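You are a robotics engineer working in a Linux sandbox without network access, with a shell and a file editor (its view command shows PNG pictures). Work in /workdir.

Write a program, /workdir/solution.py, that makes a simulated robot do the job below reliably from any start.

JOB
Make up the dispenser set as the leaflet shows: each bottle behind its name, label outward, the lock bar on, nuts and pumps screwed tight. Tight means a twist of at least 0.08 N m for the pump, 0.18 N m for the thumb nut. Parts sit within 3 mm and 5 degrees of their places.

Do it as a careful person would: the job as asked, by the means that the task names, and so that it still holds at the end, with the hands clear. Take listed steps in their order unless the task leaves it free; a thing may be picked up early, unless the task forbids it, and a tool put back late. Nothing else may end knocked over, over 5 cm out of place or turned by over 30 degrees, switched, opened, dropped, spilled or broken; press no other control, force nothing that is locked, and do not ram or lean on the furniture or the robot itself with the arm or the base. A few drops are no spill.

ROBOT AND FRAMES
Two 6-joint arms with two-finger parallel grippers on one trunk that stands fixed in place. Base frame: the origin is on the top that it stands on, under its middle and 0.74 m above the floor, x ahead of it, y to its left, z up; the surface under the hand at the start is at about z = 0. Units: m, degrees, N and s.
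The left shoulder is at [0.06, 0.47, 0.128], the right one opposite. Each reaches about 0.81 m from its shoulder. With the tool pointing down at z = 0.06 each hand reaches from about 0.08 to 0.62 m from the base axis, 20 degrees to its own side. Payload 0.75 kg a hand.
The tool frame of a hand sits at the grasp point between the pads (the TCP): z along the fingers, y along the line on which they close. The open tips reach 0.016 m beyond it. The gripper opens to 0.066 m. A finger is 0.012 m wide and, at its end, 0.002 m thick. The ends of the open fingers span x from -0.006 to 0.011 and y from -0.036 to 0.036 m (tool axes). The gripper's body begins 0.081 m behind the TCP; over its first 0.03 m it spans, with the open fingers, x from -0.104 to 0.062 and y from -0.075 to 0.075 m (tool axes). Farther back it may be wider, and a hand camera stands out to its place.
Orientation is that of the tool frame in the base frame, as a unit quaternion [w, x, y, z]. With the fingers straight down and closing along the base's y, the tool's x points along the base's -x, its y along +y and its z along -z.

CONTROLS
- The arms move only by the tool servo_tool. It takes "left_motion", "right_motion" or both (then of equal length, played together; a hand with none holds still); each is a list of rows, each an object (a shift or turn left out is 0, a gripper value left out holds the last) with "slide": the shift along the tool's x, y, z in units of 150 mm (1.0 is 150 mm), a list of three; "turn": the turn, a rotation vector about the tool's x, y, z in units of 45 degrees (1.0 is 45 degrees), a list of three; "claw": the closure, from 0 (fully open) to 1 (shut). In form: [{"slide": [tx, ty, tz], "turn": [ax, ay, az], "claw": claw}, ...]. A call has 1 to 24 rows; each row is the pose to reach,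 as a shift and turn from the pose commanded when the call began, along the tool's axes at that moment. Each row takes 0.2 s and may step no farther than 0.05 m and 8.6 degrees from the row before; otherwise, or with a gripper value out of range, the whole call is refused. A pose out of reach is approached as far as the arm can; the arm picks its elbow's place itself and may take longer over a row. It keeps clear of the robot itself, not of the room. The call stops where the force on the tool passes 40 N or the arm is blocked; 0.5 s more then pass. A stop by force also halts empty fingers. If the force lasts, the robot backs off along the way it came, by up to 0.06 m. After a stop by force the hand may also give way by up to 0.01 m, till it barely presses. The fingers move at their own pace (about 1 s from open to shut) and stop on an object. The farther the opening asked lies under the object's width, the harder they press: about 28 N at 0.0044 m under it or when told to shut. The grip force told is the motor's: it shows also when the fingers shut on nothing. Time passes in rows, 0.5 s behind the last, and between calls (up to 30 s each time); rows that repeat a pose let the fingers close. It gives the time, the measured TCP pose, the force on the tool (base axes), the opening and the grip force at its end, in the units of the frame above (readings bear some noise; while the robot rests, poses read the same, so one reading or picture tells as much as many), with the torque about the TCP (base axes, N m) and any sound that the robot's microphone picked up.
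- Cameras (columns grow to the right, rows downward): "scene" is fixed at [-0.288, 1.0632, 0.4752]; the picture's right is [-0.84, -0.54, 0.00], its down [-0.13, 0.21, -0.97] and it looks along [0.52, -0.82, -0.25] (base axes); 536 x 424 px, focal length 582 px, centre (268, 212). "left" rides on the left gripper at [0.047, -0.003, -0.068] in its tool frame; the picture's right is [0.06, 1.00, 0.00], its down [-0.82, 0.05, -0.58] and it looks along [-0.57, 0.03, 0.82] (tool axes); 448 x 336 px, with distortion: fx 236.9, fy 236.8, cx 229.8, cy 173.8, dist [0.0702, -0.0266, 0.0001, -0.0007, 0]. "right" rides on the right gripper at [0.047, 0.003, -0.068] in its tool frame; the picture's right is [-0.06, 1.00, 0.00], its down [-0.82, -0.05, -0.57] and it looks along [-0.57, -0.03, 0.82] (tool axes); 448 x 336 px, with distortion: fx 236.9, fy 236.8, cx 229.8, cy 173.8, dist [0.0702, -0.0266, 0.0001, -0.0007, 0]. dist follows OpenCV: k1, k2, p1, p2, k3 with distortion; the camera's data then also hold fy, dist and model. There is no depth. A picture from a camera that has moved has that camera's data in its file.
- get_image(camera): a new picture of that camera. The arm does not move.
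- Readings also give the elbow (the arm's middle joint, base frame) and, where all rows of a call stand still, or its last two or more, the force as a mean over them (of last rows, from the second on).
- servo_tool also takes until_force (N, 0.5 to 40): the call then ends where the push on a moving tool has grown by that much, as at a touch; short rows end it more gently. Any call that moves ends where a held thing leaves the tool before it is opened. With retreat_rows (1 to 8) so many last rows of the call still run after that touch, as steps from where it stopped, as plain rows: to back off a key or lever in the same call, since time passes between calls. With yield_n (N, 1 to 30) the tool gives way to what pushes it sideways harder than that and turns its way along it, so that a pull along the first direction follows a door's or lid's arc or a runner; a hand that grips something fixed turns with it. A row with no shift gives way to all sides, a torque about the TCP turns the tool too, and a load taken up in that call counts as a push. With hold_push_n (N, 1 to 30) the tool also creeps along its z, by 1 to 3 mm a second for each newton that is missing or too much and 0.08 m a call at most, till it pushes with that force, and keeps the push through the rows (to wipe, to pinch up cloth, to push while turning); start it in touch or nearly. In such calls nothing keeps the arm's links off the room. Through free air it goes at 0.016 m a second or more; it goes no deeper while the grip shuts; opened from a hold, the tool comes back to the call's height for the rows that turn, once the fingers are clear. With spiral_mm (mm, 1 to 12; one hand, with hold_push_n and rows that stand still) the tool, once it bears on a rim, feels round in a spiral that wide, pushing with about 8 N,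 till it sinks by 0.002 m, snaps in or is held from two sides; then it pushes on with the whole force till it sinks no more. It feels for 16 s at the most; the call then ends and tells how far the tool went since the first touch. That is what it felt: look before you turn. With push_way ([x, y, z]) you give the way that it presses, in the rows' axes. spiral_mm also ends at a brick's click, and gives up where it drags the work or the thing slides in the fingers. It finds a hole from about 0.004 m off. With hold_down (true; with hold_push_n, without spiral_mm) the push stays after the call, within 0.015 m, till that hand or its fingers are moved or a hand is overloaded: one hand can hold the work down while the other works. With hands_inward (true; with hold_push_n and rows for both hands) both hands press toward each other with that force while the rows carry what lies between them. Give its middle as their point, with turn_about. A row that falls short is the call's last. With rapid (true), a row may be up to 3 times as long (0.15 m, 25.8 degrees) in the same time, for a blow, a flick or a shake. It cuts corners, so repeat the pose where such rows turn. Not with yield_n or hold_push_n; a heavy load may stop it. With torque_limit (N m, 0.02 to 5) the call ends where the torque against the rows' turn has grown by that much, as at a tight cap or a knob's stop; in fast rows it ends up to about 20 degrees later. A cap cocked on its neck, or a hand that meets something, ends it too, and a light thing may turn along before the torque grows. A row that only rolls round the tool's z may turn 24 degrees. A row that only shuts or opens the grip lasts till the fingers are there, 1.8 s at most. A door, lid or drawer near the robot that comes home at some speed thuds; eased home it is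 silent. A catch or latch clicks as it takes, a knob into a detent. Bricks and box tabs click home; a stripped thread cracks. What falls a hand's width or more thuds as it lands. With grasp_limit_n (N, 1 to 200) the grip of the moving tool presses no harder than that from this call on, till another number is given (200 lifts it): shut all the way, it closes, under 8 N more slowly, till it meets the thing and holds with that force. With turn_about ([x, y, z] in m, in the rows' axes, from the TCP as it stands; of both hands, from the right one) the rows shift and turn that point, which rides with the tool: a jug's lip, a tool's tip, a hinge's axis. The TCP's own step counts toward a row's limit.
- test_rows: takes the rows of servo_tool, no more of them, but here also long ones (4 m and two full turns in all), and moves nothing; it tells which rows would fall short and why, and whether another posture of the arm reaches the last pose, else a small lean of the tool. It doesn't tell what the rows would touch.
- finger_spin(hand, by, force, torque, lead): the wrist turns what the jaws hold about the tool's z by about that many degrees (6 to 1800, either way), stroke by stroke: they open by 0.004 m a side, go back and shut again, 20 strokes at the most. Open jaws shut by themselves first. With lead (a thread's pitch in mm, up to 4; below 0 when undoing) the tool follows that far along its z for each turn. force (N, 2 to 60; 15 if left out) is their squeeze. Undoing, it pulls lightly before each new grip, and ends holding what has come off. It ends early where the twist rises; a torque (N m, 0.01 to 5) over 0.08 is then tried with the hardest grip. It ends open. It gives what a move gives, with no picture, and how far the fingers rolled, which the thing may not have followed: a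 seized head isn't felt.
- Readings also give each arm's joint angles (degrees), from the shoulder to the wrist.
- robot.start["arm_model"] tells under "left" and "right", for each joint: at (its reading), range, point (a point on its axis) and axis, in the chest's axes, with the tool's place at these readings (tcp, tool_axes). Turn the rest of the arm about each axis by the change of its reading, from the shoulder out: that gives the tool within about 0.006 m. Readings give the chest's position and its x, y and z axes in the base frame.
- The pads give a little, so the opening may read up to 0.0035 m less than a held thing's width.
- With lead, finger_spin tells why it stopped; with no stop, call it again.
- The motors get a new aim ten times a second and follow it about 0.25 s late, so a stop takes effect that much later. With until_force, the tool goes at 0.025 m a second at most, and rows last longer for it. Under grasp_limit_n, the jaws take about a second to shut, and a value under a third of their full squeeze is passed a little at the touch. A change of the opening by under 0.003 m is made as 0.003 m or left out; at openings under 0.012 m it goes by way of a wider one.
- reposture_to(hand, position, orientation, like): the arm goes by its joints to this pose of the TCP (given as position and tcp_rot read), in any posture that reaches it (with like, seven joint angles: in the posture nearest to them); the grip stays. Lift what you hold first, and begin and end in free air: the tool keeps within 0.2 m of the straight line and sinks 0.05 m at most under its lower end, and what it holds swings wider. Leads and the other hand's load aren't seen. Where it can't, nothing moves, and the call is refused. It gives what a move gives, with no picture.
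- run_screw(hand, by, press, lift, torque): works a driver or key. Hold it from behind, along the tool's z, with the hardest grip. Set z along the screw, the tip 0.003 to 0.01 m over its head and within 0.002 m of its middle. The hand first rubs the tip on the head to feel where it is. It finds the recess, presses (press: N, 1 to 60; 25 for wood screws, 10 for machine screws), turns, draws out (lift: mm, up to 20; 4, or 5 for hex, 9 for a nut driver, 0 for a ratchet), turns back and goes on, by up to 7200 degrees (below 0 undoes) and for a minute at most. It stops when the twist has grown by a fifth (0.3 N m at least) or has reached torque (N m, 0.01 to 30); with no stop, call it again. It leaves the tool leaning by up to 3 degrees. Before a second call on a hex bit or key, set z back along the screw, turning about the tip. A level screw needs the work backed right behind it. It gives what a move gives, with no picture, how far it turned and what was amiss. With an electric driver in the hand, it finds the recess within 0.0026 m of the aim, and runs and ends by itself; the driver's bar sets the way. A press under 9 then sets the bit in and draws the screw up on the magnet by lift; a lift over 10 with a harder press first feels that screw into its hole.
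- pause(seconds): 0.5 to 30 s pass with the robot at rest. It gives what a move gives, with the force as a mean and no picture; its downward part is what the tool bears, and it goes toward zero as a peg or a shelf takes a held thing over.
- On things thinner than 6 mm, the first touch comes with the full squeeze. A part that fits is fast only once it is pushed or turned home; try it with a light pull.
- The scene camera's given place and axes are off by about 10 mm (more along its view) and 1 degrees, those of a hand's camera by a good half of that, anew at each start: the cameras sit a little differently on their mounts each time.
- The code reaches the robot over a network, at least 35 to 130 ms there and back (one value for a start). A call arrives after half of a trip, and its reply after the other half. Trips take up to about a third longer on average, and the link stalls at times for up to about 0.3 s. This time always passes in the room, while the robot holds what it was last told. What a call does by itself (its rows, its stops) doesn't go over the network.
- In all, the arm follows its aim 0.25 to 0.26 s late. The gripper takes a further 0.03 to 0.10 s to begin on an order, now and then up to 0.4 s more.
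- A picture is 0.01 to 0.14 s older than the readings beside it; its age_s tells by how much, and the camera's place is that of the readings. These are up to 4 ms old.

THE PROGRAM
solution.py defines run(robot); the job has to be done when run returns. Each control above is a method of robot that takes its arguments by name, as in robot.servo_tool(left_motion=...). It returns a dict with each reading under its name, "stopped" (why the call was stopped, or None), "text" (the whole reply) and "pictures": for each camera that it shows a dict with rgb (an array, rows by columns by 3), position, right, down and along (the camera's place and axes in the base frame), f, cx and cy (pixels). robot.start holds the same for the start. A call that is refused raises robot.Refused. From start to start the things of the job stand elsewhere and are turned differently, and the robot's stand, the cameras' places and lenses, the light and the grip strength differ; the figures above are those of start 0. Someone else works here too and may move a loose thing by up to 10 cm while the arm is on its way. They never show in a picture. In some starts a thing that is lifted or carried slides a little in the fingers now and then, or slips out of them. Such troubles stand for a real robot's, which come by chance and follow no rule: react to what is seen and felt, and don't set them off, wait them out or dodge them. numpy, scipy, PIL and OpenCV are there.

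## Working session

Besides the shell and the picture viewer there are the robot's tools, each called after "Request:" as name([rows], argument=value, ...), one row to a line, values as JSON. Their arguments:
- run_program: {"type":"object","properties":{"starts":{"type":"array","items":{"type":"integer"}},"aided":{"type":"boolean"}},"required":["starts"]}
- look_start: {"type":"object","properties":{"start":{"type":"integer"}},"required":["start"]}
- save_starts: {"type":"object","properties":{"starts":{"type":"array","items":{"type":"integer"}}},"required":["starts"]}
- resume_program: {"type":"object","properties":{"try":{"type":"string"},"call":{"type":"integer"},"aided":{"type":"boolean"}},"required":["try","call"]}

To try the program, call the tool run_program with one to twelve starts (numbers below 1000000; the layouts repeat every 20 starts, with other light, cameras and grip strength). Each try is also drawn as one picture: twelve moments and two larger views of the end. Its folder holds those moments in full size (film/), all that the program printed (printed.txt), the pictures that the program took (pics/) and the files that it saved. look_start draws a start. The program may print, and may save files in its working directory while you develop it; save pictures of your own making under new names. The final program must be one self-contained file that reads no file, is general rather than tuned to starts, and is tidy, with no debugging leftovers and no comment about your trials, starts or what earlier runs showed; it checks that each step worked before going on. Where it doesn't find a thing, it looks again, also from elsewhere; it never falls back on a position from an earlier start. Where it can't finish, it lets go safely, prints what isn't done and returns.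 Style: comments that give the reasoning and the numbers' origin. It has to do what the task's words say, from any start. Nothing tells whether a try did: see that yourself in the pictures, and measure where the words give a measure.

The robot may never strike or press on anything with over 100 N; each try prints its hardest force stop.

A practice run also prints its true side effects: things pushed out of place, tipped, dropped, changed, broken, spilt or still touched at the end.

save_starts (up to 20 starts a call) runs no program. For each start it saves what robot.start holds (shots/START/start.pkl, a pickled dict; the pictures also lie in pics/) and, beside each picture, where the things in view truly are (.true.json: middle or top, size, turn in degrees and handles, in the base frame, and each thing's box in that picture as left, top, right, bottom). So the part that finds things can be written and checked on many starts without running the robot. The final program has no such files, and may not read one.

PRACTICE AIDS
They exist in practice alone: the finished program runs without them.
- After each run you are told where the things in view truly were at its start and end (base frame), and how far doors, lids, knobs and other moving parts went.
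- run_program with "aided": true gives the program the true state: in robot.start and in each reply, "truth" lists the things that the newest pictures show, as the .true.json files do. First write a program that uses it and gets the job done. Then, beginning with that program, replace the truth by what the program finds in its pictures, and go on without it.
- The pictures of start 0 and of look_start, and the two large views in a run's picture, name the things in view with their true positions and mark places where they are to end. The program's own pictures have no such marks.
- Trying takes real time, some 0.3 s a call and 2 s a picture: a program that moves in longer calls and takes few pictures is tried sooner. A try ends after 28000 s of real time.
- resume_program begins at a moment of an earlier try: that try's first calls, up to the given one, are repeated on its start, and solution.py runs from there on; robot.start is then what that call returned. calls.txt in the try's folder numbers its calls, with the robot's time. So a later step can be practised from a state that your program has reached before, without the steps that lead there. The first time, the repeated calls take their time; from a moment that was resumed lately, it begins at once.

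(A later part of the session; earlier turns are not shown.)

```bash
cd /workdir; cat dev/s00_head.py dev/s10_shapes.py dev/s20_view.py
```

```text
"""Make up the dispenser set."""
import itertools
import re

import cv2
import numpy as np
from scipy.spatial.transform import Rotation

MM = 0.001
DEG = np.pi / 180
UP = np.array([0.0, 0.0, 1.0])


class Trouble(Exception):
    """A step did not work out; the caller may try it again."""


# ---------------------------------------------------------------- poses (4 x 4)

def mm(*values):
    return np.array(values, float) * MM


def pose(shift=(0, 0, 0), turn=(0, 0, 0)):
    """The pose with this origin and this rotation vector (radians)."""
    T = np.eye(4)
    T[:3, :3] = cv2.Rodrigues(np.array(turn, float))[0]
    T[:3, 3] = shift
    return T


def upright(x, y, z, yaw):
    return pose((x, y, z), (0, 0, yaw))


def inverse(T):
    back = np.eye(4)
    back[:3, :3] = T[:3, :3].T
    back[:3, 3] = -T[:3, :3].T @ T[:3, 3]
    return back


def carry(T, points):
    return np.asarray(points, float) @ T[:3, :3].T + T[:3, 3]


def six(T):
    """Shift and rotation vector of a pose, as six numbers."""
    return np.r_[T[:3, 3], Rotation.from_matrix(T[:3, :3]).as_rotvec()]


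def unsix(v):
    return pose(v[:3], v[3:])


def adjoint(T):
    """Takes a small motion (shift, turn) given in frame T into T's parent frame."""
    R, (x, y, z) = T[:3, :3], T[:3, 3]
    A = np.zeros((6, 6))
    A[:3, :3] = A[3:, 3:] = R
    A[:3, 3:] = np.array([[0, -z, y], [z, 0, -x], [-y, x, 0]]) @ R
    return A


def spread_of(shift, turn):
    """Covariance of a pose from its deviations in mm and degrees, one or three of each."""
    return np.diag(np.r_[np.ones(3) * shift * MM, np.ones(3) * turn * DEG] ** 2)


def yaw_of(T):
    return np.arctan2(T[1, 0], T[0, 0])


def tilt_of(T):
    return np.arccos(np.clip(T[2, 2], -1, 1))


def wrap(angle, period=2 * np.pi):
    return (angle + period / 2) % period - period / 2


def heading_of(v):
    return np.arctan2(v[1], v[0])


def length(v):
    return float(np.linalg.norm(v))


def unit(v):
    return np.asarray(v, float) / (length(v) + 1e-12)


# ---------------------------------------------------------------- shapes
# A shape gives the edges that it shows to an eye, as rows of point, tangent and
# the direction in which the picture has to get darker across it (0 if either),
# tells which points it hides from that eye, and has a skin of points about 5 mm
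# apart, by which the hands keep clear of it.

def spaced(low, high, step=5 * MM):
    return np.linspace(low, high, int(np.ceil((high - low) / step)) + 1)


def stroke(a, b, dark=(0, 0, 0)):
    a, b = np.array(a, float), np.array(b, float)
    count = max(2, int(length(b - a) / (0.7 * MM)))
    rows = np.empty((count, 9))
    rows[:, :3] = a + np.outer((np.arange(count) + 0.5) / count, b - a)
    rows[:, 3:6] = (b - a) / count
    rows[:, 6:] = dark
    return rows


def circle(x, y, z, radius, dark=0):
    """A level circle; dark is 1 where its inside is the darker, -1 its outside."""
    count = max(24, int(2 * np.pi * radius / (0.7 * MM)))
    a = np.arange(count) * 2 * np.pi / count
    out = np.c_[np.cos(a), np.sin(a), 0 * a]
    along = np.cross(UP, out) * 2 * np.pi * radius / count
    return np.c_[out * radius + (x, y, z), along, -dark * out]


def outline(corners, dark=0):
    """A closed line through the corners, with dark as for a circle."""
    corners = np.array(corners, float)
    middle = corners.mean(0)
    return np.vstack([stroke(a, b, dark * unit(middle - (a + b) / 2))
                      for a, b in zip(corners, np.roll(corners, -1, 0))])


class Mark:
    """Edges on a face, seen only from the side that the face looks to."""

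    def __init__(self, rows, facing=UP):
        self.rows, self.facing = rows, np.array(facing, float)
        self.skin = np.empty((0, 3))

    def edges(self, eye):
        sight = eye - self.rows[:, :3]
        # Under 7 degrees of slant a face's edges run together in the picture.
        return self.rows[sight @ self.facing > 0.12 * np.linalg.norm(sight, axis=1)]

    def hides(self, eye, points):
        return np.zeros(len(points), bool)


class Block:
    """A box. With rounded edges only its outline shows sharply."""

    def __init__(self, low, high, rounding=0.0, sunk=0.0):
        self.low, self.high = np.array(low, float), np.array(high, float)
        self.rounding = rounding
        self.sunk = sunk        # marks this deep under the top are still in sight
        grid = np.array(list(itertools.product(*map(spaced, self.low, self.high))))
        self.skin = grid[((grid == self.low) | (grid == self.high)).any(1)]

    def edges(self, eye):
        found = [np.empty((0, 9))]
        r = self.rounding
        ends = (self.low + r, self.high - r)
        for k in range(3):
            i, j = (k + 1) % 3, (k + 2) % 3
            for si, sj in itertools.product((0, 1), repeat=2):
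                a = ends[0].copy()
                a[i], a[j] = ends[si][i], ends[sj][j]
                b = a.copy()
                b[k] = ends[1][k]
                out = np.zeros(3)
                out[i], out[j] = 2 * si - 1, 2 * sj - 1
                sight = eye - a
                seen = int(sight[i] * out[i] > r) + int(sight[j] * out[j] > r)
                if seen == 0 or (r and seen == 2):
                    continue
                if r:
                    sight[k] = 0
                    side = unit(np.cross(np.eye(3)[k], sight))
                    side *= np.sign(side @ out)
                    a, b = a + r * side, b + r * side
                found.append(stroke(a, b))
        return np.vstack(found)

    def hides(self, eye, points):
        shrink = 0.3 * MM + 0.3 * self.rounding
        with np.errstate(divide="ignore", invalid="ignore"):
            t0 = (self.low + shrink - eye) / (points - eye)
            t1 = (self.high - shrink - self.sunk * UP - eye) / (points - eye)
        enter, leave = np.minimum(t0, t1).max(1), np.maximum(t0, t1).min(1)
        return (enter < leave) & (enter < 1) & (leave > 0)


class Plate(Block):
    """A box with upright holes, each given as x and radius, along its middle line."""

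    def __init__(self, low, high, rounding, holes):
        super().__init__(low, high, rounding)
        self.holes = holes
        self.rims = [circle(x, 0, self.high[2], radius) for x, radius in holes]

    def edges(self, eye):
        return np.vstack([super().edges(eye)] + self.rims)

    def hides(self, eye, points):
        hidden, ray = super().hides(eye, points), points - eye
        with np.errstate(divide="ignore", invalid="ignore"):
            crossings = [eye + ray * np.minimum((z - eye[2]) / ray[:, 2:], 1)
                         for z in (self.low[2], self.high[2])]
        for x, radius in self.holes:
            off = [np.hypot(at[:, 0] - x, at[:, 1]) for at in crossings]
            hidden &= np.maximum(*off) > radius
        return hidden


class Rod:
    """An upright cylinder; rims names the end circles that show as edges."""

    def __init__(self, x, y, radius, foot, top, rims=("foot", "top"), dark=0):
        self.at, self.radius = np.array([x, y]), radius
        self.foot, self.top, self.dark = foot, top, dark
        self.rims = [circle(x, y, getattr(self, rim), radius) for rim in rims]
        self.skin = np.vstack([circle(x, y, z, radius)[::6, :3] for z in spaced(foot, top)])

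    def edges(self, eye):
        found = [np.empty((0, 9))] + self.rims
        sight = eye[:2] - self.at
        if length(sight) > 1.5 * self.radius:
            for sign in (-1, 1):
                a = np.arctan2(sight[1], sight[0]) + sign * np.arccos(self.radius / length(sight))
                out = np.array([np.cos(a), np.sin(a), 0])
                x, y = self.at + self.radius * out[:2]
                found.append(stroke((x, y, self.foot), (x, y, self.top), -self.dark * out))
        return np.vstack(found)

    def hides(self, eye, points):
        ray, start = points - eye, eye[:2] - self.at
        a = (ray[:, :2] ** 2).sum(1) + 1e-12
        b = ray[:, :2] @ start
        room = b * b - a * (start @ start - (self.radius - 0.2 * MM) ** 2)
        root = np.sqrt(np.maximum(room, 0))
        with np.errstate(divide="ignore", invalid="ignore"):
            t0 = (self.foot + 0.1 * MM - eye[2]) / ray[:, 2]
            t1 = (self.top - 0.1 * MM - eye[2]) / ray[:, 2]
        enter = np.maximum((-b - root) / a, np.minimum(t0, t1))
        leave = np.minimum((-b + root) / a, np.maximum(t0, t1))
        return (room > 0) & (enter < leave) & (enter < 1) & (leave > 0)


class Group:
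    """Shapes that stand together at a pose. With shows off they only hide."""

    def __init__(self, shapes, at=None, shows=True):
        self.shapes, self.shows = list(shapes), shows
        self.at = np.eye(4) if at is None else at
        self.back = inverse(self.at)

    @property
    def skin(self):
        return carry(self.at, np.vstack([shape.skin for shape in self.shapes]))

    def edges(self, eye):
        if not self.shows:
            return np.empty((0, 9))
        eye = carry(self.back, eye)
        rows = np.vstack([shape.edges(eye) for shape in self.shapes])
        turn = self.at[:3, :3].T
        return np.c_[carry(self.at, rows[:, :3]), rows[:, 3:6] @ turn, rows[:, 6:] @ turn]

    def hides(self, eye, points):
        eye, points = carry(self.back, eye), carry(self.back, points)
        hidden = np.zeros(len(points), bool)
        for shape in self.shapes:
            hidden |= shape.hides(eye, points)
        return hidden


class Outline(Group):
    """Shapes of one dark colour, of which only the edges against the background show."""

    def edges(self, eye):
        rows = super().edges(eye)
        return rows[~self.hides(eye, 2 * rows[:, :3] - eye)]


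# ---------------------------------------------------------------- pictures

class Fit:
    """A shape's pose in the camera's frame, and how well the picture bears it out."""

    def __init__(self, at, info, match, count):
        self.at = at            # pose of the shape
        self.info = info        # inverse covariance from the edges, in the shape's axes
        self.match = match      # share of the edges in view that were found
        self.count = count      # edge points in view, one every 3 px


class View:
    """One picture, and the fitting of shapes to its edges."""

    def __init__(self, picture):
        self.rgb = np.ascontiguousarray(picture["rgb"]).astype(np.float32)
        self.height, self.width = self.rgb.shape[:2]
        self.f = np.array([picture["f"], picture.get("fy", picture["f"])])
        self.centre = np.array([picture["cx"], picture["cy"]])
        self.dist = np.array(picture.get("dist", np.zeros(5)), float)
        axes = np.array([picture["right"], picture["down"], picture["along"]]).T
        self.told = pose(picture["position"], Rotation.from_matrix(axes).as_rotvec())
        self.free = np.ones((self.height, self.width), bool)
        self.free[:2] = self.free[-2:] = self.free[:, :2] = self.free[:, -2:] = False
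        # Brightness and two colour differences. Shadows hardly change the latter,
        # so those count for more.
        mix = np.array([[1 / 3, 1 / 3, 1 / 3], [1.0, -1.0, 0], [0.5, 0.5, -1.0]], np.float32)
        self.tones = cv2.GaussianBlur(self.rgb @ mix.T, (0, 0), 0.6)
        self.maps = {}
        self.hue, self.saturation, self.brightness = self.colours()

    def colours(self):
        """Hue and saturation from the logarithms of red and blue over green, which shade
        leaves alone. The cast is taken out by the wooden top, which is at 0.11, -0.27."""
        soft = cv2.GaussianBlur(self.rgb, (0, 0), 1.2)
        red, blue = (np.log((soft[..., k] + 5) / (soft[..., 1] + 5)) for k in (0, 2))
        brightness = soft.mean(2)
        top = (np.abs(red - 0.11) < 0.15) & (np.abs(blue + 0.27) < 0.16) & (brightness > 60)
        if top.mean() > 0.08:
            red, blue = red - np.median(red[top]) + 0.11, blue - np.median(blue[top]) - 0.27
        return np.degrees(np.arctan2(-blue, red)), np.hypot(red, blue), brightness

    def coloured(self, colour):
        """Which pixels have one of the COLOURS."""
        values = self.hue, self.saturation, self.brightness
        return np.all([(low <= v) & (v < high) for v, (low, high) in zip(values, COLOURS[colour])], axis=0)

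    def share(self, colour, points):
        """Which share of those points that are in view has this colour, and how many are."""
        pixels, shown = self.in_view(points)
        i = np.rint(pixels[shown]).astype(int)
        return self.coloured(colour)[i[:, 1], i[:, 0]].sum() / max(len(i), 1), len(i)

    def redness(self, points):
        """The mean logarithm of red over green at those points that are in view."""
        pixels, shown = self.in_view(points)
        i = np.rint(pixels[shown]).astype(int)
        red = (self.saturation * np.cos(self.hue * DEG))[i[:, 1], i[:, 0]]
        return red.mean() if len(red) else np.nan

    def cover(self, points):
        """Leave out the part of the picture that the hull of these points takes up."""
        mask = np.zeros(self.free.shape, np.uint8)
        cv2.fillConvexPoly(mask, cv2.convexHull(self.project(points).astype(np.int32)), 1)
        self.free &= cv2.dilate(mask, np.ones((5, 5), np.uint8)) == 0

    def project(self, points):
        points = np.asarray(points, float)
        u = points[..., :2] / np.maximum(points[..., 2:], 1e-4)
        r2 = np.minimum((u * u).sum(-1, keepdims=True), 2.0)
        return u * (1 + self.dist[0] * r2 + self.dist[1] * r2 * r2) * self.f + self.centre

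    def ray(self, pixels):
        """Directions (z = 1) in the camera's frame through these pixels."""
        bent = (np.asarray(pixels, float) - self.centre) / self.f
        u = bent
        for _ in range(5):
            r2 = (u * u).sum(-1, keepdims=True)
            u = bent / (1 + self.dist[0] * r2 + self.dist[1] * r2 * r2)
        return np.concatenate([u, np.ones_like(u[..., :1])], -1)

    def in_view(self, points):
        """Pixels of these points, and which of them the picture shows."""
        pixels = self.project(points)
        i = np.clip(np.rint(pixels), 0, (self.width - 1, self.height - 1)).astype(int)
        return pixels, self.free[i[..., 1], i[..., 0]] & (np.asarray(points)[..., 2] > 0.02)

    def visible_edges(self, shape, at, spacing=3.0):
        """The shape's edge points in view, about spacing px apart: their rows, pixels,
        normals in the picture, and the sign of the brightness step along those."""
        eye = inverse(at)[:3, 3]
        rows = shape.edges(eye)
        pixels, shown = self.in_view(carry(at, rows[:, :3]))
        rows, pixels = rows[shown], pixels[shown]
        step = self.project(carry(at, rows[:, :3] + rows[:, 3:6])) - pixels
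        size = np.linalg.norm(step, axis=1) + 1e-9
        keep = np.diff(np.floor(np.cumsum(np.minimum(size, spacing)) / spacing), prepend=0) > 0
        keep[keep] = ~shape.hides(eye, rows[keep, :3])
        rows, pixels, step = rows[keep], pixels[keep], step[keep] / size[keep, None]
        normals = np.c_[-step[:, 1], step[:, 0]]
        darker = self.project(carry(at, rows[:, :3] + 1e-4 * rows[:, 6:])) - pixels
        return rows, pixels, normals, -np.sign(np.round((darker * normals).sum(1), 6))

    def steps(self, pixels, normals, signs, reach):
        """Edges met along each normal within reach px: their offsets and how clear
        they are (0 to 1), with 0 where there is no peak."""
        t = np.arange(-reach - 2, reach + 3, dtype=float)
        tangents = np.c_[normals[:, 1], -normals[:, 0]]
        profile = 0
        for side in (-1.5, 0, 1.5):     # the mean along the edge lessens the grain
            grid = (pixels + side * tangents)[:, None] + t[None, :, None] * normals[:, None]
            grid = grid.astype(np.float32)
            profile = profile + cv2.remap(self.tones, grid, None, cv2.INTER_LINEAR,
                                          borderMode=cv2.BORDER_REPLICATE) / 3
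        slope = profile[:, 2:] - profile[:, :-2]
        size = np.linalg.norm(slope, axis=2)
        before, here, after = size[:, :-2], size[:, 1:-1], size[:, 2:]
        peak = (here >= before) & (here > after)
        offset = t[2:-2] + 0.5 * (before - after) / np.minimum(before - 2 * here + after, -1e-6)
        # Contrast is taken against the brightness there, so edges in shadow count too.
        contrast = here / (profile[:, 2:-2, 0] + 25)
        clear = peak * contrast ** 2 / (contrast ** 2 + 0.06 ** 2)
        clear[slope[:, 1:-1, 0] * signs[:, None] < 0] *= 0.15
        return np.where(peak, offset, 0), clear

    def fit(self, shape, at, spread, reach=8, expected=None):
        """Fit the shape from the pose at. spread is the covariance of the expected pose
        (shift, turn in the shape's axes), reach how many px an edge may be off."""
        expected = at if expected is None else expected
        prior = np.linalg.inv(spread)
        info, match, count = np.zeros((6, 6)), 0.0, 0
        widths = [w for w in (12, 8, 5.5, 4, 3, 2, 1.4) if w <= reach * 0.6] + [1.0, 0.8]
        for width in widths:
            rows, pixels, normals, signs = self.visible_edges(shape, at)
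            count = len(rows)
            if count < 8:
                return Fit(at, np.zeros((6, 6)), 0.0, count)
            offset, clear = self.steps(pixels, normals, signs, int(2 * width + 1.5))
            points = rows[:, :3]
            seen = carry(at, points)
            # How each edge point moves along its normal as the shape shifts and turns.
            pull = normals * self.f / seen[:, 2:]
            pull = np.c_[pull, -(pull * seen[:, :2]).sum(1) / seen[:, 2]] @ at[:3, :3]
            J = np.c_[pull, np.cross(points, pull)]
            astray = six(inverse(expected) @ at)
            move = np.zeros(6)
            for _ in range(4):
                # Each point is drawn to the edges near it, by their clearness; the
                # constant stands for "none of these".
                near = clear * np.exp(-0.5 * ((offset - (J @ move)[:, None]) / width) ** 2)
                total = near.sum(1)
                aim = (near * offset).sum(1) / (total + 1e-9)
                # Neighbouring points share their errors: each counts as 1.5 widths off.
                weight = total / (total + 0.25) / (1.5 * width) ** 2
                info = J.T @ (weight[:, None] * J)
                move = np.linalg.solve(info + prior, J.T @ (weight * aim) - prior @ astray)
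            at = at @ unsix(move)
            match = float(near.max(1).mean())
        return Fit(at, info, match, count)

    def edge_maps(self, slack):
        """How clear an edge lies within slack px of each pixel: maps 0 to 15 for the
        directions in which it gets brighter, 16 to 23 for either sense."""
        if slack not in self.maps:
            soft = cv2.GaussianBlur(self.tones, (0, 0), 1.0)
            gx, gy = (cv2.Sobel(soft, cv2.CV_32F, *d) / (4 * (soft[..., :1] + 25))
                      for d in ((1, 0), (0, 1)))
            whole = (gx * gx + gy * gy).sum(2) + 1e-9
            clear = whole / (whole + 0.05 ** 2) * self.free
            disc = cv2.getStructuringElement(cv2.MORPH_ELLIPSE, (2 * slack + 1,) * 2)
            maps = np.zeros((24, self.height, self.width), np.float32)
            for k in range(8):
                slope = gx * np.float32(np.cos(k * np.pi / 8)) + gy * np.float32(np.sin(k * np.pi / 8))
                answer = clear * ((slope * slope).sum(2) / whole) ** 6
                for i, part in ((k, slope[..., 0] > 0), (k + 8, slope[..., 0] <= 0)):
                    maps[i] = cv2.GaussianBlur(cv2.dilate(answer * part, disc), (0, 0), slack / 2)
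                maps[16 + k] = np.maximum(maps[k], maps[k + 8])
            # Clutter answers in all directions alike, and so gains nothing.
            self.maps[slack] = (maps - 0.8 * maps[16:].mean(0) - 0.05) * self.free
        return self.maps[slack]

    def search(self, shape, trials, slack=4, best=6):
        """Try the shape at each pose of trials, moved by each of the shifts (camera axes)
        that go with it. Returns the best few poses that differ from each other."""
        maps, found = self.edge_maps(slack), []
        for at, shifts in trials:
            shifts, eye = np.asarray(shifts, np.float32), inverse(at)[:3, 3]
            rows = shape.edges(eye)
            rows = rows[::len(rows) // 200 + 1]
            rows = rows[~shape.hides(eye, rows[:, :3])]
            points = carry(at, rows[:, :3]).astype(np.float32) + shifts[:, None]
            pixels, shown = self.in_view(points)
            # An edge's normal in the picture is that of the plane through it and the eye.
            normal = np.cross(points, (rows[:, 3:6] @ at[:3, :3].T).astype(np.float32))
            darker = (normal * (rows[:, 6:] @ at[:3, :3].T)).sum(2)
            k = np.rint(np.arctan2(normal[..., 1], normal[..., 0]) * 8 / np.pi).astype(int)
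            k = np.where(rows[:, 6:].any(1), (k + 8 * (darker > 0)) % 16, 16 + k % 8)
            i = np.clip(np.rint(pixels), 0, (self.width - 1, self.height - 1)).astype(int)
            score = (maps[k, i[..., 1], i[..., 0]] * shown).sum(1) / max(len(rows), 1)
            found += [(score[j], shifts[j], at) for j in np.argsort(-score)[:2 * best]]
        chosen = []
        for _, shift, at in sorted(found, key=lambda item: -item[0])[:400]:
            at = pose(shift) @ at
            apart = (six(inverse(other) @ at) for other in chosen)
            if all(length(d[:3]) > 0.008 * slack * length(at[:3, 3]) or length(d[3:]) > 12 * DEG for d in apart):
                chosen.append(at)
                if len(chosen) == best:
                    break
        return chosen
```

```bash
cd /workdir; cat dev/s30_parts.py dev/s40_belief.py
```

```text
# ---------------------------------------------------------------- the parts
# Sizes were measured in close pictures of the parts. Each part's frame has z up
# its axis and its front (names, label, nozzle) toward -y.

PITCH = 66 * MM             # from pocket to pocket
POST = 122 * MM             # from the stand's middle to each post
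DECK = 35 * MM              # top of the stand's base
POCKET_FLOOR = 12 * MM
BAR_SEAT = 108 * MM         # the posts' shoulders
STUD_TIP = 128 * MM
BOTTLE_SHOULDER = 95 * MM
BOTTLE_TOP = 123 * MM
BAR_THICKNESS = 8 * MM
TUBE = 80 * MM              # a pump's dip tube, under its collar
TRAY_FLOOR = 6 * MM
RACK_TOP = 94 * MM

# Colours as ranges of hue (degrees), saturation and brightness; see View.coloured.
COLOURS = {
    "green": ((105, 175), (0.22, 9), (8, 256)),
    "white": ((-30, 125), (0, 0.36), (45, 256)),
    "orange": ((43, 63), (0.75, 9), (12, 256)),
    "brass": ((60, 90), (0.6, 9), (15, 256)),
    "red wood": ((15, 50), (0.25, 1.15), (8, 256)),
    "pine": ((48, 80), (0.42, 1.1), (12, 256)),
    "black": ((-181, 181), (0, 0.27), (0, 85)),
    "blue": ((-165, -105), (0.2, 9), (12, 256)),
}


class Kind:
    """A sort of part. heart holds points inside it, which from every side lie within
    its outline; period is the turn about z after which its shape looks the same;
    shapes under tail show only while it is out of its holder."""

    def __init__(self, shapes, heart, period, tail=(), weight=0.0, feet=((0, 0, 0),), group=Group):
        self.shape, self.whole, self.weight = group(shapes), group([*shapes, *tail]), weight
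        self.skin, self.heart, self.period = self.whole.skin, np.array(heart) * MM, period
        self.feet = np.array(feet, float)
        self.middle = self.heart.mean(0) * (0, 0, 1)
        self.radius = np.linalg.norm(self.shape.skin[:, :2], axis=1).max()


def stand_kind():
    shapes = [Block(mm(-137, -40, 0), (137 * MM, 40 * MM, DECK), sunk=1.5 * MM)]
    for k in (-1, 0, 1):    # a pocket shows best at the foot of its chamfer
        corners = [(k * PITCH + i * 24.8 * MM, j * 24.8 * MM, DECK - 1.5 * MM)
                   for i, j in ((-1, -1), (1, -1), (1, 1), (-1, 1))]
        shapes.append(Mark(outline(corners, dark=1)))
    for x in (-POST, POST):
        shapes += [Rod(x, 0, 6 * MM, DECK, BAR_SEAT),
                   Rod(x, 0, 2.75 * MM, BAR_SEAT, STUD_TIP, rims=("top",))]
    return Kind(shapes, [(x, 0, 30) for x in (-100, 0, 100)], np.pi)


STAND = stand_kind()
BOTTLE = Kind([Block(mm(-24, -24, 0), (24 * MM, 24 * MM, BOTTLE_SHOULDER), rounding=5 * MM),
               Rod(0, 0, 10.9 * MM, BOTTLE_SHOULDER + 2 * MM, BOTTLE_TOP, rims=("top",)),
               Mark(circle(0, 0, BOTTLE_TOP, 8.2 * MM, dark=1))],
              list(itertools.product((-17, 0, 17), (-17, 0, 17), (8, 35, 60, 88))), np.pi / 2, weight=2.3)
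BAR = Kind([Plate(mm(-137, -22, 0), (137 * MM, 22 * MM, BAR_THICKNESS), 1.5 * MM,
                  [(k * PITCH, 12.7 * MM) for k in (-1, 0, 1)] + [(-POST, 3.5 * MM), (POST, 3.5 * MM)])],
           list(itertools.product((-110, -95, -38, -28, 28, 38, 95, 110), (-14, 0, 14), (6,))), np.pi,
           weight=0.6, feet=((-POST, 0, 0), (POST, 0, 0)))
NUT = Kind([Rod(0, 0, *mm(8, 0, 7), rims=("foot",)), Rod(0, 0, *mm(13.2, 7, 18.4), rims=("foot",)),
            Rod(0, 0, *mm(12.7, 18.4, 19), rims=("top",)), Mark(circle(0, 0, *mm(19, 3.25), dark=1))],
           list(itertools.product((-7, 0, 7), (-7, 7), (13, 17))), 0)
PUMP = Kind([Rod(0, 0, *mm(16, 0, 17.5), dark=1), Rod(0, 0, *mm(6, 17.5, 28), rims=(), dark=1),
             Rod(0, 0, *mm(12.1, 28, 37.4), dark=1), Rod(0, 0, *mm(10.3, 37.4, 39.5), rims=("top",), dark=1),
             Block(mm(-3.3, -29, 31), mm(3.3, -9, 38.2), rounding=1 * MM)],
            list(itertools.product((-9, 0, 9), (-9, 0, 9), (4, 14)))
            + list(itertools.product((-6, 6), (-6, 6), (34,))) + [(0, -18, 35), (0, -25, 35)], 2 * np.pi,
            tail=[Rod(0, 0, 3 * MM, -TUBE, 0, rims=())], weight=0.2, group=Outline)
# The sides and the end of the nozzle, where it stands out over the collar.
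NOZZLE = [Mark(stroke(mm(*a, 37), mm(*b, 37))) for a, b in
          (((-3.1, -17), (-3.1, -28)), ((3.1, -17), (3.1, -28)), ((-2.5, -28.8), (2.5, -28.8)))]
RACK = Kind([Block(mm(-120, -18, 6), (120 * MM, 18 * MM, RACK_TOP))],
            list(itertools.product((-110, -55, -30, 30, 55, 110), (0,), (30, 60, 90))), np.pi)


# ---------------------------------------------------------------- what is where
# The arms' readings are off by several degrees, so one Kalman filter holds a tree
# of frames (joint zeros, hands, cameras, parts), each with six unknown errors.
# Every fit in a picture ties a part to a camera and corrects them all.

class Belief:
    def __init__(self):
        self.frames, self.cov = [], np.zeros((0, 0))

    def add(self, frame):
        """Make room for a frame's errors, and return their place in the state."""
        self.frames.append(frame)
        self.cov = np.pad(self.cov, (0, 6))
        return slice(len(self.cov) - 6, len(self.cov))

    def chain(self, frame):
        """A frame's pose in the room, and how it moves (in its axes) with the errors."""
        if frame is None:
            return np.eye(4), np.zeros((6, len(self.cov)))
        T, H = self.chain(frame.parent)
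        at, own = frame.local()
        H = adjoint(inverse(at)) @ H
        H[:, frame.span] += own
        return T @ at, H

    def between(self, camera, frame):
        """The frame as the camera should see it: pose, covariance and Jacobian."""
        (A, Ha), (B, Hb) = self.chain(camera), self.chain(frame)
        at = inverse(A) @ B
        H = Hb - adjoint(inverse(at)) @ Ha
        return at, H @ self.cov @ H.T + spread_of(0.02, 0.01), H

    def learn(self, camera, frame, fit):
        _, spread, H = self.between(camera, frame)
        prior = np.linalg.inv(spread)
        gain = self.cov @ H.T @ prior
        for _ in range(3):      # errors of several degrees are not quite linear
            change = gain @ six(inverse(self.between(camera, frame)[0]) @ fit.at)
            for other in self.frames:
                other.correct(change[other.span])
        # However many edges agree, the shapes are true to only 0.3 mm and 0.15 degrees.
        floor = np.linalg.inv(spread_of(0.3, 0.15))
        info = fit.info - fit.info @ np.linalg.solve(fit.info + floor, fit.info)
        self.cov -= gain @ (spread - np.linalg.inv(prior + info)) @ gain.T
        self.cov = (self.cov + self.cov.T) / 2


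class Frame:
    """A pose within a parent frame (None: the room), known but for a small error."""

    def __init__(self, belief, parent=None, at=np.eye(4), spread=0):
        self.belief, self.span = belief, belief.add(self)
        self.put(parent, at, spread)

    def put(self, parent, at, spread):
        self.parent, self.at = parent, at
        self.belief.cov[self.span] = self.belief.cov[:, self.span] = 0
        self.loosen(spread)

    def attach(self, parent, spread):
        """Let it ride with another parent from where it is now."""
        self.put(parent, self.seen_from(parent), spread)

    def loosen(self, spread):
        self.belief.cov[self.span, self.span] += spread

    def fade(self, kept, spread):
        """Keep only this share of what is known about a passing error."""
        self.at = unsix(kept * six(self.at))
        self.belief.cov[self.span] *= kept
        self.belief.cov[:, self.span] *= kept
        self.loosen((1 - kept ** 2) * spread)

    def local(self):
        return self.at, np.eye(6)

    def correct(self, change):
        self.at = self.at @ unsix(change)

    @property
    def pose(self):
        return self.belief.chain(self)[0]

    def seen_from(self, other):
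        return inverse(self.belief.chain(other)[0]) @ self.pose


class Thing(Frame):
    def __init__(self, belief, name, kind, colour):
        super().__init__(belief)
        self.name, self.kind, self.colour = name, kind, colour
        self.known = False      # whether it has a pose of its own
        self.placed = False     # whether it is done with, and counts as part of the stand
        self.goal = None        # its place on the stand
        self.home = None        # where it was last taken from
        self.turned = None      # how far it has been screwed on, once it is on its thread

    @property
    def middle(self):
        return carry(self.pose, self.kind.middle)

    @property
    def shape(self):
        """What shows of it: all, unless it stands in a holder."""
        held = self.parent is not None and not isinstance(self.parent, Thing)
        return self.kind.whole if held or tilt_of(self.pose) > 20 * DEG else self.kind.shape

    def turn(self, angle):
        """Take another side for its front; the thing itself stays as it is."""
        half = upright(0, 0, 0, angle)
        self.at = self.at @ half
        back = adjoint(inverse(half))
        self.belief.cov[self.span] = back @ self.belief.cov[self.span]
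        self.belief.cov[:, self.span] = self.belief.cov[:, self.span] @ back.T
```

```bash
cd /workdir; cat dev/s50_arm.py
```

```text
# ---------------------------------------------------------------- arms

JOINTS = [0, 1, 3, 4, 5, 6]     # the third of the seven listed joints is fixed
GAPE = 66 * MM
DOWN = pose(turn=(0, np.pi, 0))
PADS = mm(2.5, 0, 0)            # the line midway between the fingertips, in the tool's frame
WRIST = (0, 0, -0.2)            # where the last three axes meet, in the tool's frame
# Upper arm and forearm span 0.604 m when straight; the arm still tracks well at 0.599.
STRETCH = 0.598
# A wall stands 0.08 m beyond the right shoulder, and the elbow is 0.07 m wide.
ELBOW_LIMIT = -0.497
# A joint rests this far behind its aim, whichever way it came. The figures are 0.7 of
# the measured play, since too much allowance would make a correction overshoot.
PLAY = np.array([0.1, 0.38, 0.38, 0.1, 0.1, 0.35]) * DEG
# How far each joint gives under a load, per N m.
GIVE = np.array([0, 1.0, 0.5, 1.5, 1.5, 0]) * DEG
# What joint zeros alone leave unexplained of the hand's true pose.
WANDER = spread_of((1.5, 1.5, 2.0), 0.3)


def hand_pose(position, heading, lean=0.0):
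    """Fingers down, the camera looking toward heading, the tips leant that way."""
    return upright(*position, heading) @ pose(turn=(0, -lean, 0)) @ DOWN


def shifted(T, shift):
    return pose(shift) @ T


def raised(T, height):
    """The pose moved straight up to this height, if it is lower."""
    return shifted(T, UP * max(0, height - T[2, 3]))


def fingers(opening):
    """The outline of both fingers in the tool's frame, as the hand's camera sees it."""
    rows = []
    for s in (-1, 1):
        def at(x, y, z):
            return mm(x, 0, z) + (0, s * (opening / 2 + y * MM), 0)
        rows += [stroke(at(7.35, 0, 16), at(-2.35, 0, 16), (0, s, 0)),
                 stroke(at(7.35, 2, 16), at(13.7, 16.1, -16), (-1, 0, 0)),
                 stroke(at(-2.35, 0, 16), at(-15.2, 3.5, -20), (0, s, 0))]
    return Group([Mark(np.vstack(rows), (0, 0, -1))])


def finger_hulls(opening):
    """Points whose hull takes in a finger, with 1 mm to spare, for each finger."""
    hull = mm((6.2, -0.8, 17), (6.2, 4, 17), (-4.6, -0.8, 17), (-4.6, 4, 17), (14.5, -0.8, -24),
              (14.5, 22, -24), (-19, 3, -24), (-19, 22, -24), (17, -0.8, -38), (17, 50, -30),
              (-35, 3, -60), (-35, 50, -60)) + (0, opening / 2, 0)
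    return hull, hull * (1, -1, 1)


def hand_clearance(points, opening):
    """About how near these points (tool frame) come to the hand, whose outline was
    measured in pictures from the other hand's camera."""
    x, y, z = points[:, 0], np.abs(points[:, 1]), points[:, 2]
    back = np.clip(16 * MM - z, 0, 66 * MM)     # the fingers thicken behind their tips
    out = y - opening / 2
    finger = np.max([z - 16 * MM, 0.95 * (x - 7.5 * MM - 0.33 * back), 0.95 * (-2.5 * MM - 0.37 * back - x),
                     0.09 * back - out, 0.9 * (out - 2 * MM - 0.44 * back)], axis=0)
    rail = np.max([z + 79 * MM, np.abs(x) - 16 * MM, y - 77 * MM], axis=0)
    body = np.max([z + 88 * MM, x - 35 * MM, -110 * MM - x, y - 28 * MM], axis=0)
    camera = np.linalg.norm(points - mm(52, 0, -83), axis=1) - 16 * MM
    return np.min([finger, rail, body, camera], initial=1.0)


class Joints(Frame):
    """The tool's frame as the joints place it; its errors are the joints' zeros."""

    def __init__(self, belief, model, chest):
        # Deviations as found by fitting the zeros to pictures of the stand.
        super().__init__(belief, spread=np.diag((np.array([2, 0.7, 0.7, 4, 2, 2.5]) * DEG) ** 2))
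        self.zeros = np.zeros(6)
        self.model_angles = np.array(model["at"])[JOINTS] * DEG
        self.limits = np.array(model["range"])[JOINTS] * DEG
        self.points = np.array(model["point"])[JOINTS] + chest
        self.axes = [unit(model["axis"][j]) for j in JOINTS]
        turn = Rotation.from_matrix(np.array(model["tool_axes"]).T).as_rotvec()
        self.model_tool = pose(np.array(model["tcp"]) + chest, turn)
        self.shoulder = self.points[1]
        self.angles = self.model_angles

    @property
    def sense(self):
        """Whether the last joint counts with (1) or against (-1) a turn about the tool's z."""
        return np.sign(self.axes[5] @ self.model_tool[:3, 2])

    def forward(self, angles):
        """The tool's pose, its motion (in its axes) with each joint, and the joints' places."""
        T, axes, points = np.eye(4), np.empty((6, 3)), np.empty((6, 3))
        for j, angle in enumerate(angles - self.model_angles):
            axes[j], points[j] = T[:3, :3] @ self.axes[j], carry(T, self.points[j])
            step = pose(turn=self.axes[j] * angle)
            step[:3, 3] = self.points[j] - step[:3, :3] @ self.points[j]
            T = T @ step
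        T = T @ self.model_tool
        back = T[:3, :3].T
        return T, np.vstack([back @ np.cross(axes, T[:3, 3] - points).T, back @ axes.T]), points

    def guess(self, T):
        """Angles to solve from: elbow up, the waist facing the wrist, the roll about right."""
        def bearings(T):
            return np.array([heading_of(carry(T, WRIST) - self.shoulder), heading_of(T[:3, 0])])

        swing, turn = bearings(T) - bearings(self.model_tool)
        waist = self.model_angles[0] + self.axes[0][2] * swing
        roll = self.model_angles[5] + self.axes[5][2] * (turn - swing)
        return np.array([waist, 0.3, 1.2, 0, 1.6, roll])

    def backward(self, T, angles):
        """The angles nearest to these that bring the tool to T, or None."""
        for _ in range(25):
            now, J, _ = self.forward(angles)
            error = six(inverse(now) @ T)
            if np.abs(error).max() < 1e-5:
                return angles
            step = np.linalg.solve(J.T @ J + 1e-6 * np.eye(6), J.T @ error)
            angles = angles + step / max(1, np.abs(step).max() / 0.5)
        return None

    def local(self):
        return self.forward(self.angles + self.zeros)[:2]

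    def correct(self, change):
        self.zeros = self.zeros + change


class Arm:
    """One arm, moved to true poses: joint zeros, sag and play are allowed for."""

    def __init__(self, robot, side, belief):
        self.robot, self.side, start = robot, side, robot.start
        self.sign = 1 if side == "left" else -1
        self.joints = Joints(belief, start["arm_model"][side], np.array(start["chest position"]))
        self.hand = Frame(belief, self.joints, spread=WANDER)
        self.take(start)
        self.read_then = self.read()
        self.told_mount = inverse(self.read_then) @ View(start["pictures"][side]).told
        self.camera = Frame(belief, self.hand, self.told_mount, spread_of(4.5, 0.4))
        self.fingers = Frame(belief, self.hand, spread=spread_of(0.5, 0.1))
        self.aim = self.joints.angles       # the angles last commanded
        self.adrift = False                 # whether those are only guessed
        self.sag = np.zeros(6)              # how far from its aim each joint rests, load aside
        self.held = None

    def take(self, reply):
        """Keep this arm's readings from a reply."""
        w, x, y, z = reply[self.side + "_tcp_rot"]
        T = pose(reply[self.side + "_position"], Rotation.from_quat([x, y, z, w]).as_rotvec())
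        self.joints.angles = np.array(reply[self.side + "_joint angles"])[JOINTS] * DEG
        self.refine(T)
        self.opening = reply[self.side + "_opening"]
        self.squeeze = reply[self.side + "_finger_force"]

    def refine(self, T):
        """A read pose is finer than the joint readings, which come in 0.1 degrees."""
        angles = self.joints.backward(T, self.joints.angles)
        if angles is not None:
            self.joints.angles = angles

    def read(self):
        return self.joints.forward(self.joints.angles)[0]

    @property
    def pose(self):
        return self.hand.pose

    @property
    def parked(self):
        """Whether the hand is far enough to its own side to leave the stand to the other."""
        return self.sign * self.pose[1, 3] > 0.28

    def overreach(self, T):
        """How far the wrist would be beyond the arm's stretch."""
        return length(carry(T, WRIST) - self.joints.shoulder) - STRETCH

    def solve(self, T):
        """The readings at which the hand truly is at T, or None if it cannot get there."""
        if self.overreach(T) > 0:
            return None
        T = T @ inverse(self.hand.at)
        angles = self.joints.backward(T, self.joints.guess(T))
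        if angles is None:
            return None
        angles = wrap(angles - self.joints.zeros)
        low, high = self.joints.limits.T
        if (angles < low + 3 * DEG).any() or (angles > high - 3 * DEG).any():
            return None
        return angles if self.joints.forward(angles)[2][2, 1] > ELBOW_LIMIT else None

    def eased(self, T, pivot=(0, 0, 0)):
        """T, leant about a point (tool axes) just enough to bring it within reach."""
        pivot = carry(T, pivot)
        axis = unit(np.cross(pivot - self.joints.shoulder, UP))
        for lean in np.arange(0, 31, 0.5) * DEG:
            leant = pose(pivot, axis * lean) @ pose(-pivot) @ T
            if self.overreach(leant) <= 0:
                return leant
        return T

    def hanging(self, angles):
        """How far the aim has to lie beyond these angles for the joints to rest at them."""
        T, J, _ = self.joints.forward(angles)
        return self.sag + GIVE * (self.held.kind.weight if self.held else 0) * (T[2, :3] @ J[:3])

    def call(self, control, **options):
        """Run a control and keep its readings. Rows count from the commanded pose, and
        after a stop or a row that fell short that is no longer known."""
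        reply = getattr(self.robot, control)(**options)
        self.take(reply)
        reply["halted"] = reply["stopped"] or next((key for key in reply if "out of reach" in key), None)
        if reply["halted"] or control == "finger_spin" or "hold_push_n" in options:
            self.aim, self.adrift = self.joints.angles + self.hanging(self.joints.angles), True
        return reply

    def relax(self):
        """Take the strain off the arm by aiming, in absolute terms, at where it is."""
        aim = self.joints.angles + self.hanging(self.joints.angles)
        T = self.joints.forward(aim)[0]
        x, y, z, w = Rotation.from_matrix(T[:3, :3]).as_quat().tolist()
        try:
            if not self.call("reposture_to", hand=self.side, position=T[:3, 3].tolist(), orientation=[w, x, y, z],
                             like=np.insert(aim / DEG, 2, 0).tolist())["halted"]:
                self.aim, self.adrift = aim, False
        except self.robot.Refused:
            a = self.joints.forward(self.aim)[0]
            self.play_rows([a @ unsix(s * six(inverse(a) @ T)) for s in (0.25, 0.5, 0.75, 1)], aim)

    def play_rows(self, poses, aim, opening=None, **options):
        """Command these read poses, the last of which has the angles aim."""
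        start = self.joints.forward(self.aim)[0]
        for first in range(0, len(poses), 24):
            rows, turn = [], np.zeros(3)
            for T in poses[first:first + 24]:
                step = six(inverse(start) @ T)
                # Past half a turn the rotation vector has to go on, not flip.
                if step[3:] @ turn < 0 and length(turn) > 2:
                    step[3:] *= 1 - 2 * np.pi / length(step[3:])
                turn = step[3:]
                rows.append({"slide": (step[:3] / 0.15).tolist(), "turn": (turn / (45 * DEG)).tolist()})
                if opening is not None:
                    rows[-1]["claw"] = float(np.clip(1 - opening / GAPE, 0, 1))
            self.aim, start = aim, T
            reply = self.call("servo_tool", **{self.side + "_motion": rows}, **options)
            if reply["halted"]:
                break
        return reply

    def go(self, *targets, opening=None, pace=None):
        """Move in straight lines through these true poses."""
        pace = pace or (0.022 if self.held else 0.035)      # m a row, of 0.05 allowed
        if self.adrift:
            self.relax()
        # What has been learnt of the sag holds only nearby.
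        self.sag *= np.exp(-length(targets[-1][:3, 3] - self.pose[:3, 3]) / 0.5)
        poses, aim, before = [], self.aim, self.joints.angles
        for T in targets:
            angles = self.solve(T)
            if angles is None:
                note("unreachable", T=T)  #DEV
                raise Trouble(f"the {self.side} hand cannot reach {T[:3, 3].round(3)}")
            new_aim = angles + self.hanging(angles) + PLAY * np.clip((angles - before) / (0.1 * DEG), -1, 1)
            # Turning as the joints would takes the wrist the way round that it can go.
            blend = [self.joints.forward(aim + s * (new_aim - aim))[0] for s in np.linspace(0, 1, 7)]
            turn = 6 * max(length(six(inverse(a) @ b)[3:]) for a, b in zip(blend, blend[1:]))
            way = blend[-1][:3, 3] - blend[0][:3, 3]
            count = int(max(length(way) / pace, turn / (8 * DEG))) + 1
            for s in np.arange(1, count + 1) / count:
                poses.append(self.joints.forward(aim + s * (new_aim - aim))[0])
                poses[-1][:3, 3] = blend[0][:3, 3] + s * way
            aim, before = new_aim, angles
        was = self.joints.angles  #DEV
        reply = self.play_rows(poses + poses[-1:], aim, opening)    # a still row to come to rest
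        note("go", side=self.side, T=targets[-1], at=self.pose, stopped=reply["halted"], arm=self, before=was)  #DEV
        if reply["halted"]:
            raise Trouble(f"the {self.side} arm was stopped: {reply['halted'][:80]}")

    def settle(self, T, within=1.5 * MM, points=((0, 0, 0),), tries=6, height=2.5 * MM):
        """Correct in free air till these points (tool axes) are within so much of where T
        puts them, sideways and in height. The joints stick and slip by 0.2 degrees,
        so this takes a few goes; it tells whether it got there."""
        for attempt in range(tries + 1):
            off = carry(self.pose, points) - carry(T, points)
            if np.linalg.norm(off[:, :2], axis=1).max() < within and abs(off[:, 2].mean()) < height:
                return True
            if attempt == tries:
                return False
            self.go(T)
            if self.pose[2, 3] > T[2, 3] + 0.01:    # in free air the hand never rests so high
                raise Trouble(f"something is in the way of the {self.side} hand")
            self.sag += 0.6 * np.clip(self.solve(T) - self.joints.angles, -DEG, DEG)

    def stir(self, radii, sink, twist=0.0):
        """Circle three times about the commanded pose, the radius going from one value to
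        the other, while sinking by so much; twist is a rocking about the upright."""
        start, s = self.joints.forward(self.aim)[0], np.arange(1, 23) / 22
        radius = np.interp(s, (0, 0.1, 0.95, 1), (0, *radii, 0))
        ways = np.c_[radius * np.cos(6 * np.pi * s), radius * np.sin(6 * np.pi * s), -sink * s]
        poses = [shifted(start @ pose(turn=(0, 0, twist * np.sin(10 * np.pi * t))), way) for t, way in zip(s, ways)]
        reply = self.play_rows(poses + poses[-1:], self.joints.backward(poses[-1], self.aim))
        if reply["halted"]:
            raise Trouble(f"the {self.side} arm was stopped: {reply['halted'][:80]}")

    @property
    def rolled(self):
        """The last joint's angle, counted the way that a screw is done up."""
        return self.joints.sense * self.joints.angles[5]

    def roll(self, angle, pace=23 * DEG, press=0.0, **options):
        """Turn the last joint by so much, at pace a row as far as 22 rows allow, the hand
        first aiming deeper by press."""
        if self.adrift:
            self.relax()
        count = min(int(abs(angle) / pace) + 1, 22)
        rows = [{"slide": [0, 0, press / 0.15], "turn": [0, 0, float(angle * min(k / count, 1) / (45 * DEG))]}
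                for k in range(0 if press else 1, count + 2)]
        self.aim = self.joints.backward(self.joints.forward(self.aim)[0] @ pose((0, 0, press)), self.aim)
        self.aim[5] += self.joints.sense * angle
        return self.call("servo_tool", **{self.side + "_motion": rows}, **options)

    def roll_range(self):
        """Between which angles the hand can roll where it is; the mast may be in the way."""
        ends = []
        for end in (-160 * DEG, 160 * DEG):
            turns = np.linspace(0, end - self.rolled, 25)
            rows = [{"turn": [0, 0, float(turn / (45 * DEG))]} for turn in turns[1:]]
            short = re.search(r"rows? (\d+)", self.robot.test_rows(**{self.side + "_motion": rows})["text"])
            ends.append(self.rolled + turns[max(int(short[1]) - 3, 0) if short else -1])
        return ends

    def set_fingers(self, opening):
        """Open or shut the fingers, and wait for them."""
        self.play_rows([self.joints.forward(self.aim)[0]], self.aim, opening)

    def view(self, picture=None):
        """A picture from the hand's camera, the fingers masked."""
        view = View(picture or self.robot.get_image(camera=self.side)["pictures"][self.side])
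        self.refine(view.told @ inverse(self.told_mount))
        # The wander is alike in poses within about 0.2 m and 140 degrees of each other.
        moved = six(inverse(self.read_then) @ self.read())
        apart = length(moved[:3]) ** 2 / 0.2 ** 2 + length(moved[3:]) ** 2 / 2.5 ** 2
        self.hand.fade(np.exp(-apart / 2 - 0.005), WANDER)
        self.read_then = self.read()
        view.arm, view.pose = self, self.camera.pose
        view.whole = view.free.copy()
        for hull in finger_hulls(self.opening):
            view.cover(carry(inverse(self.camera.at), hull))
        note("view", view=view)  #DEV
        return view
```

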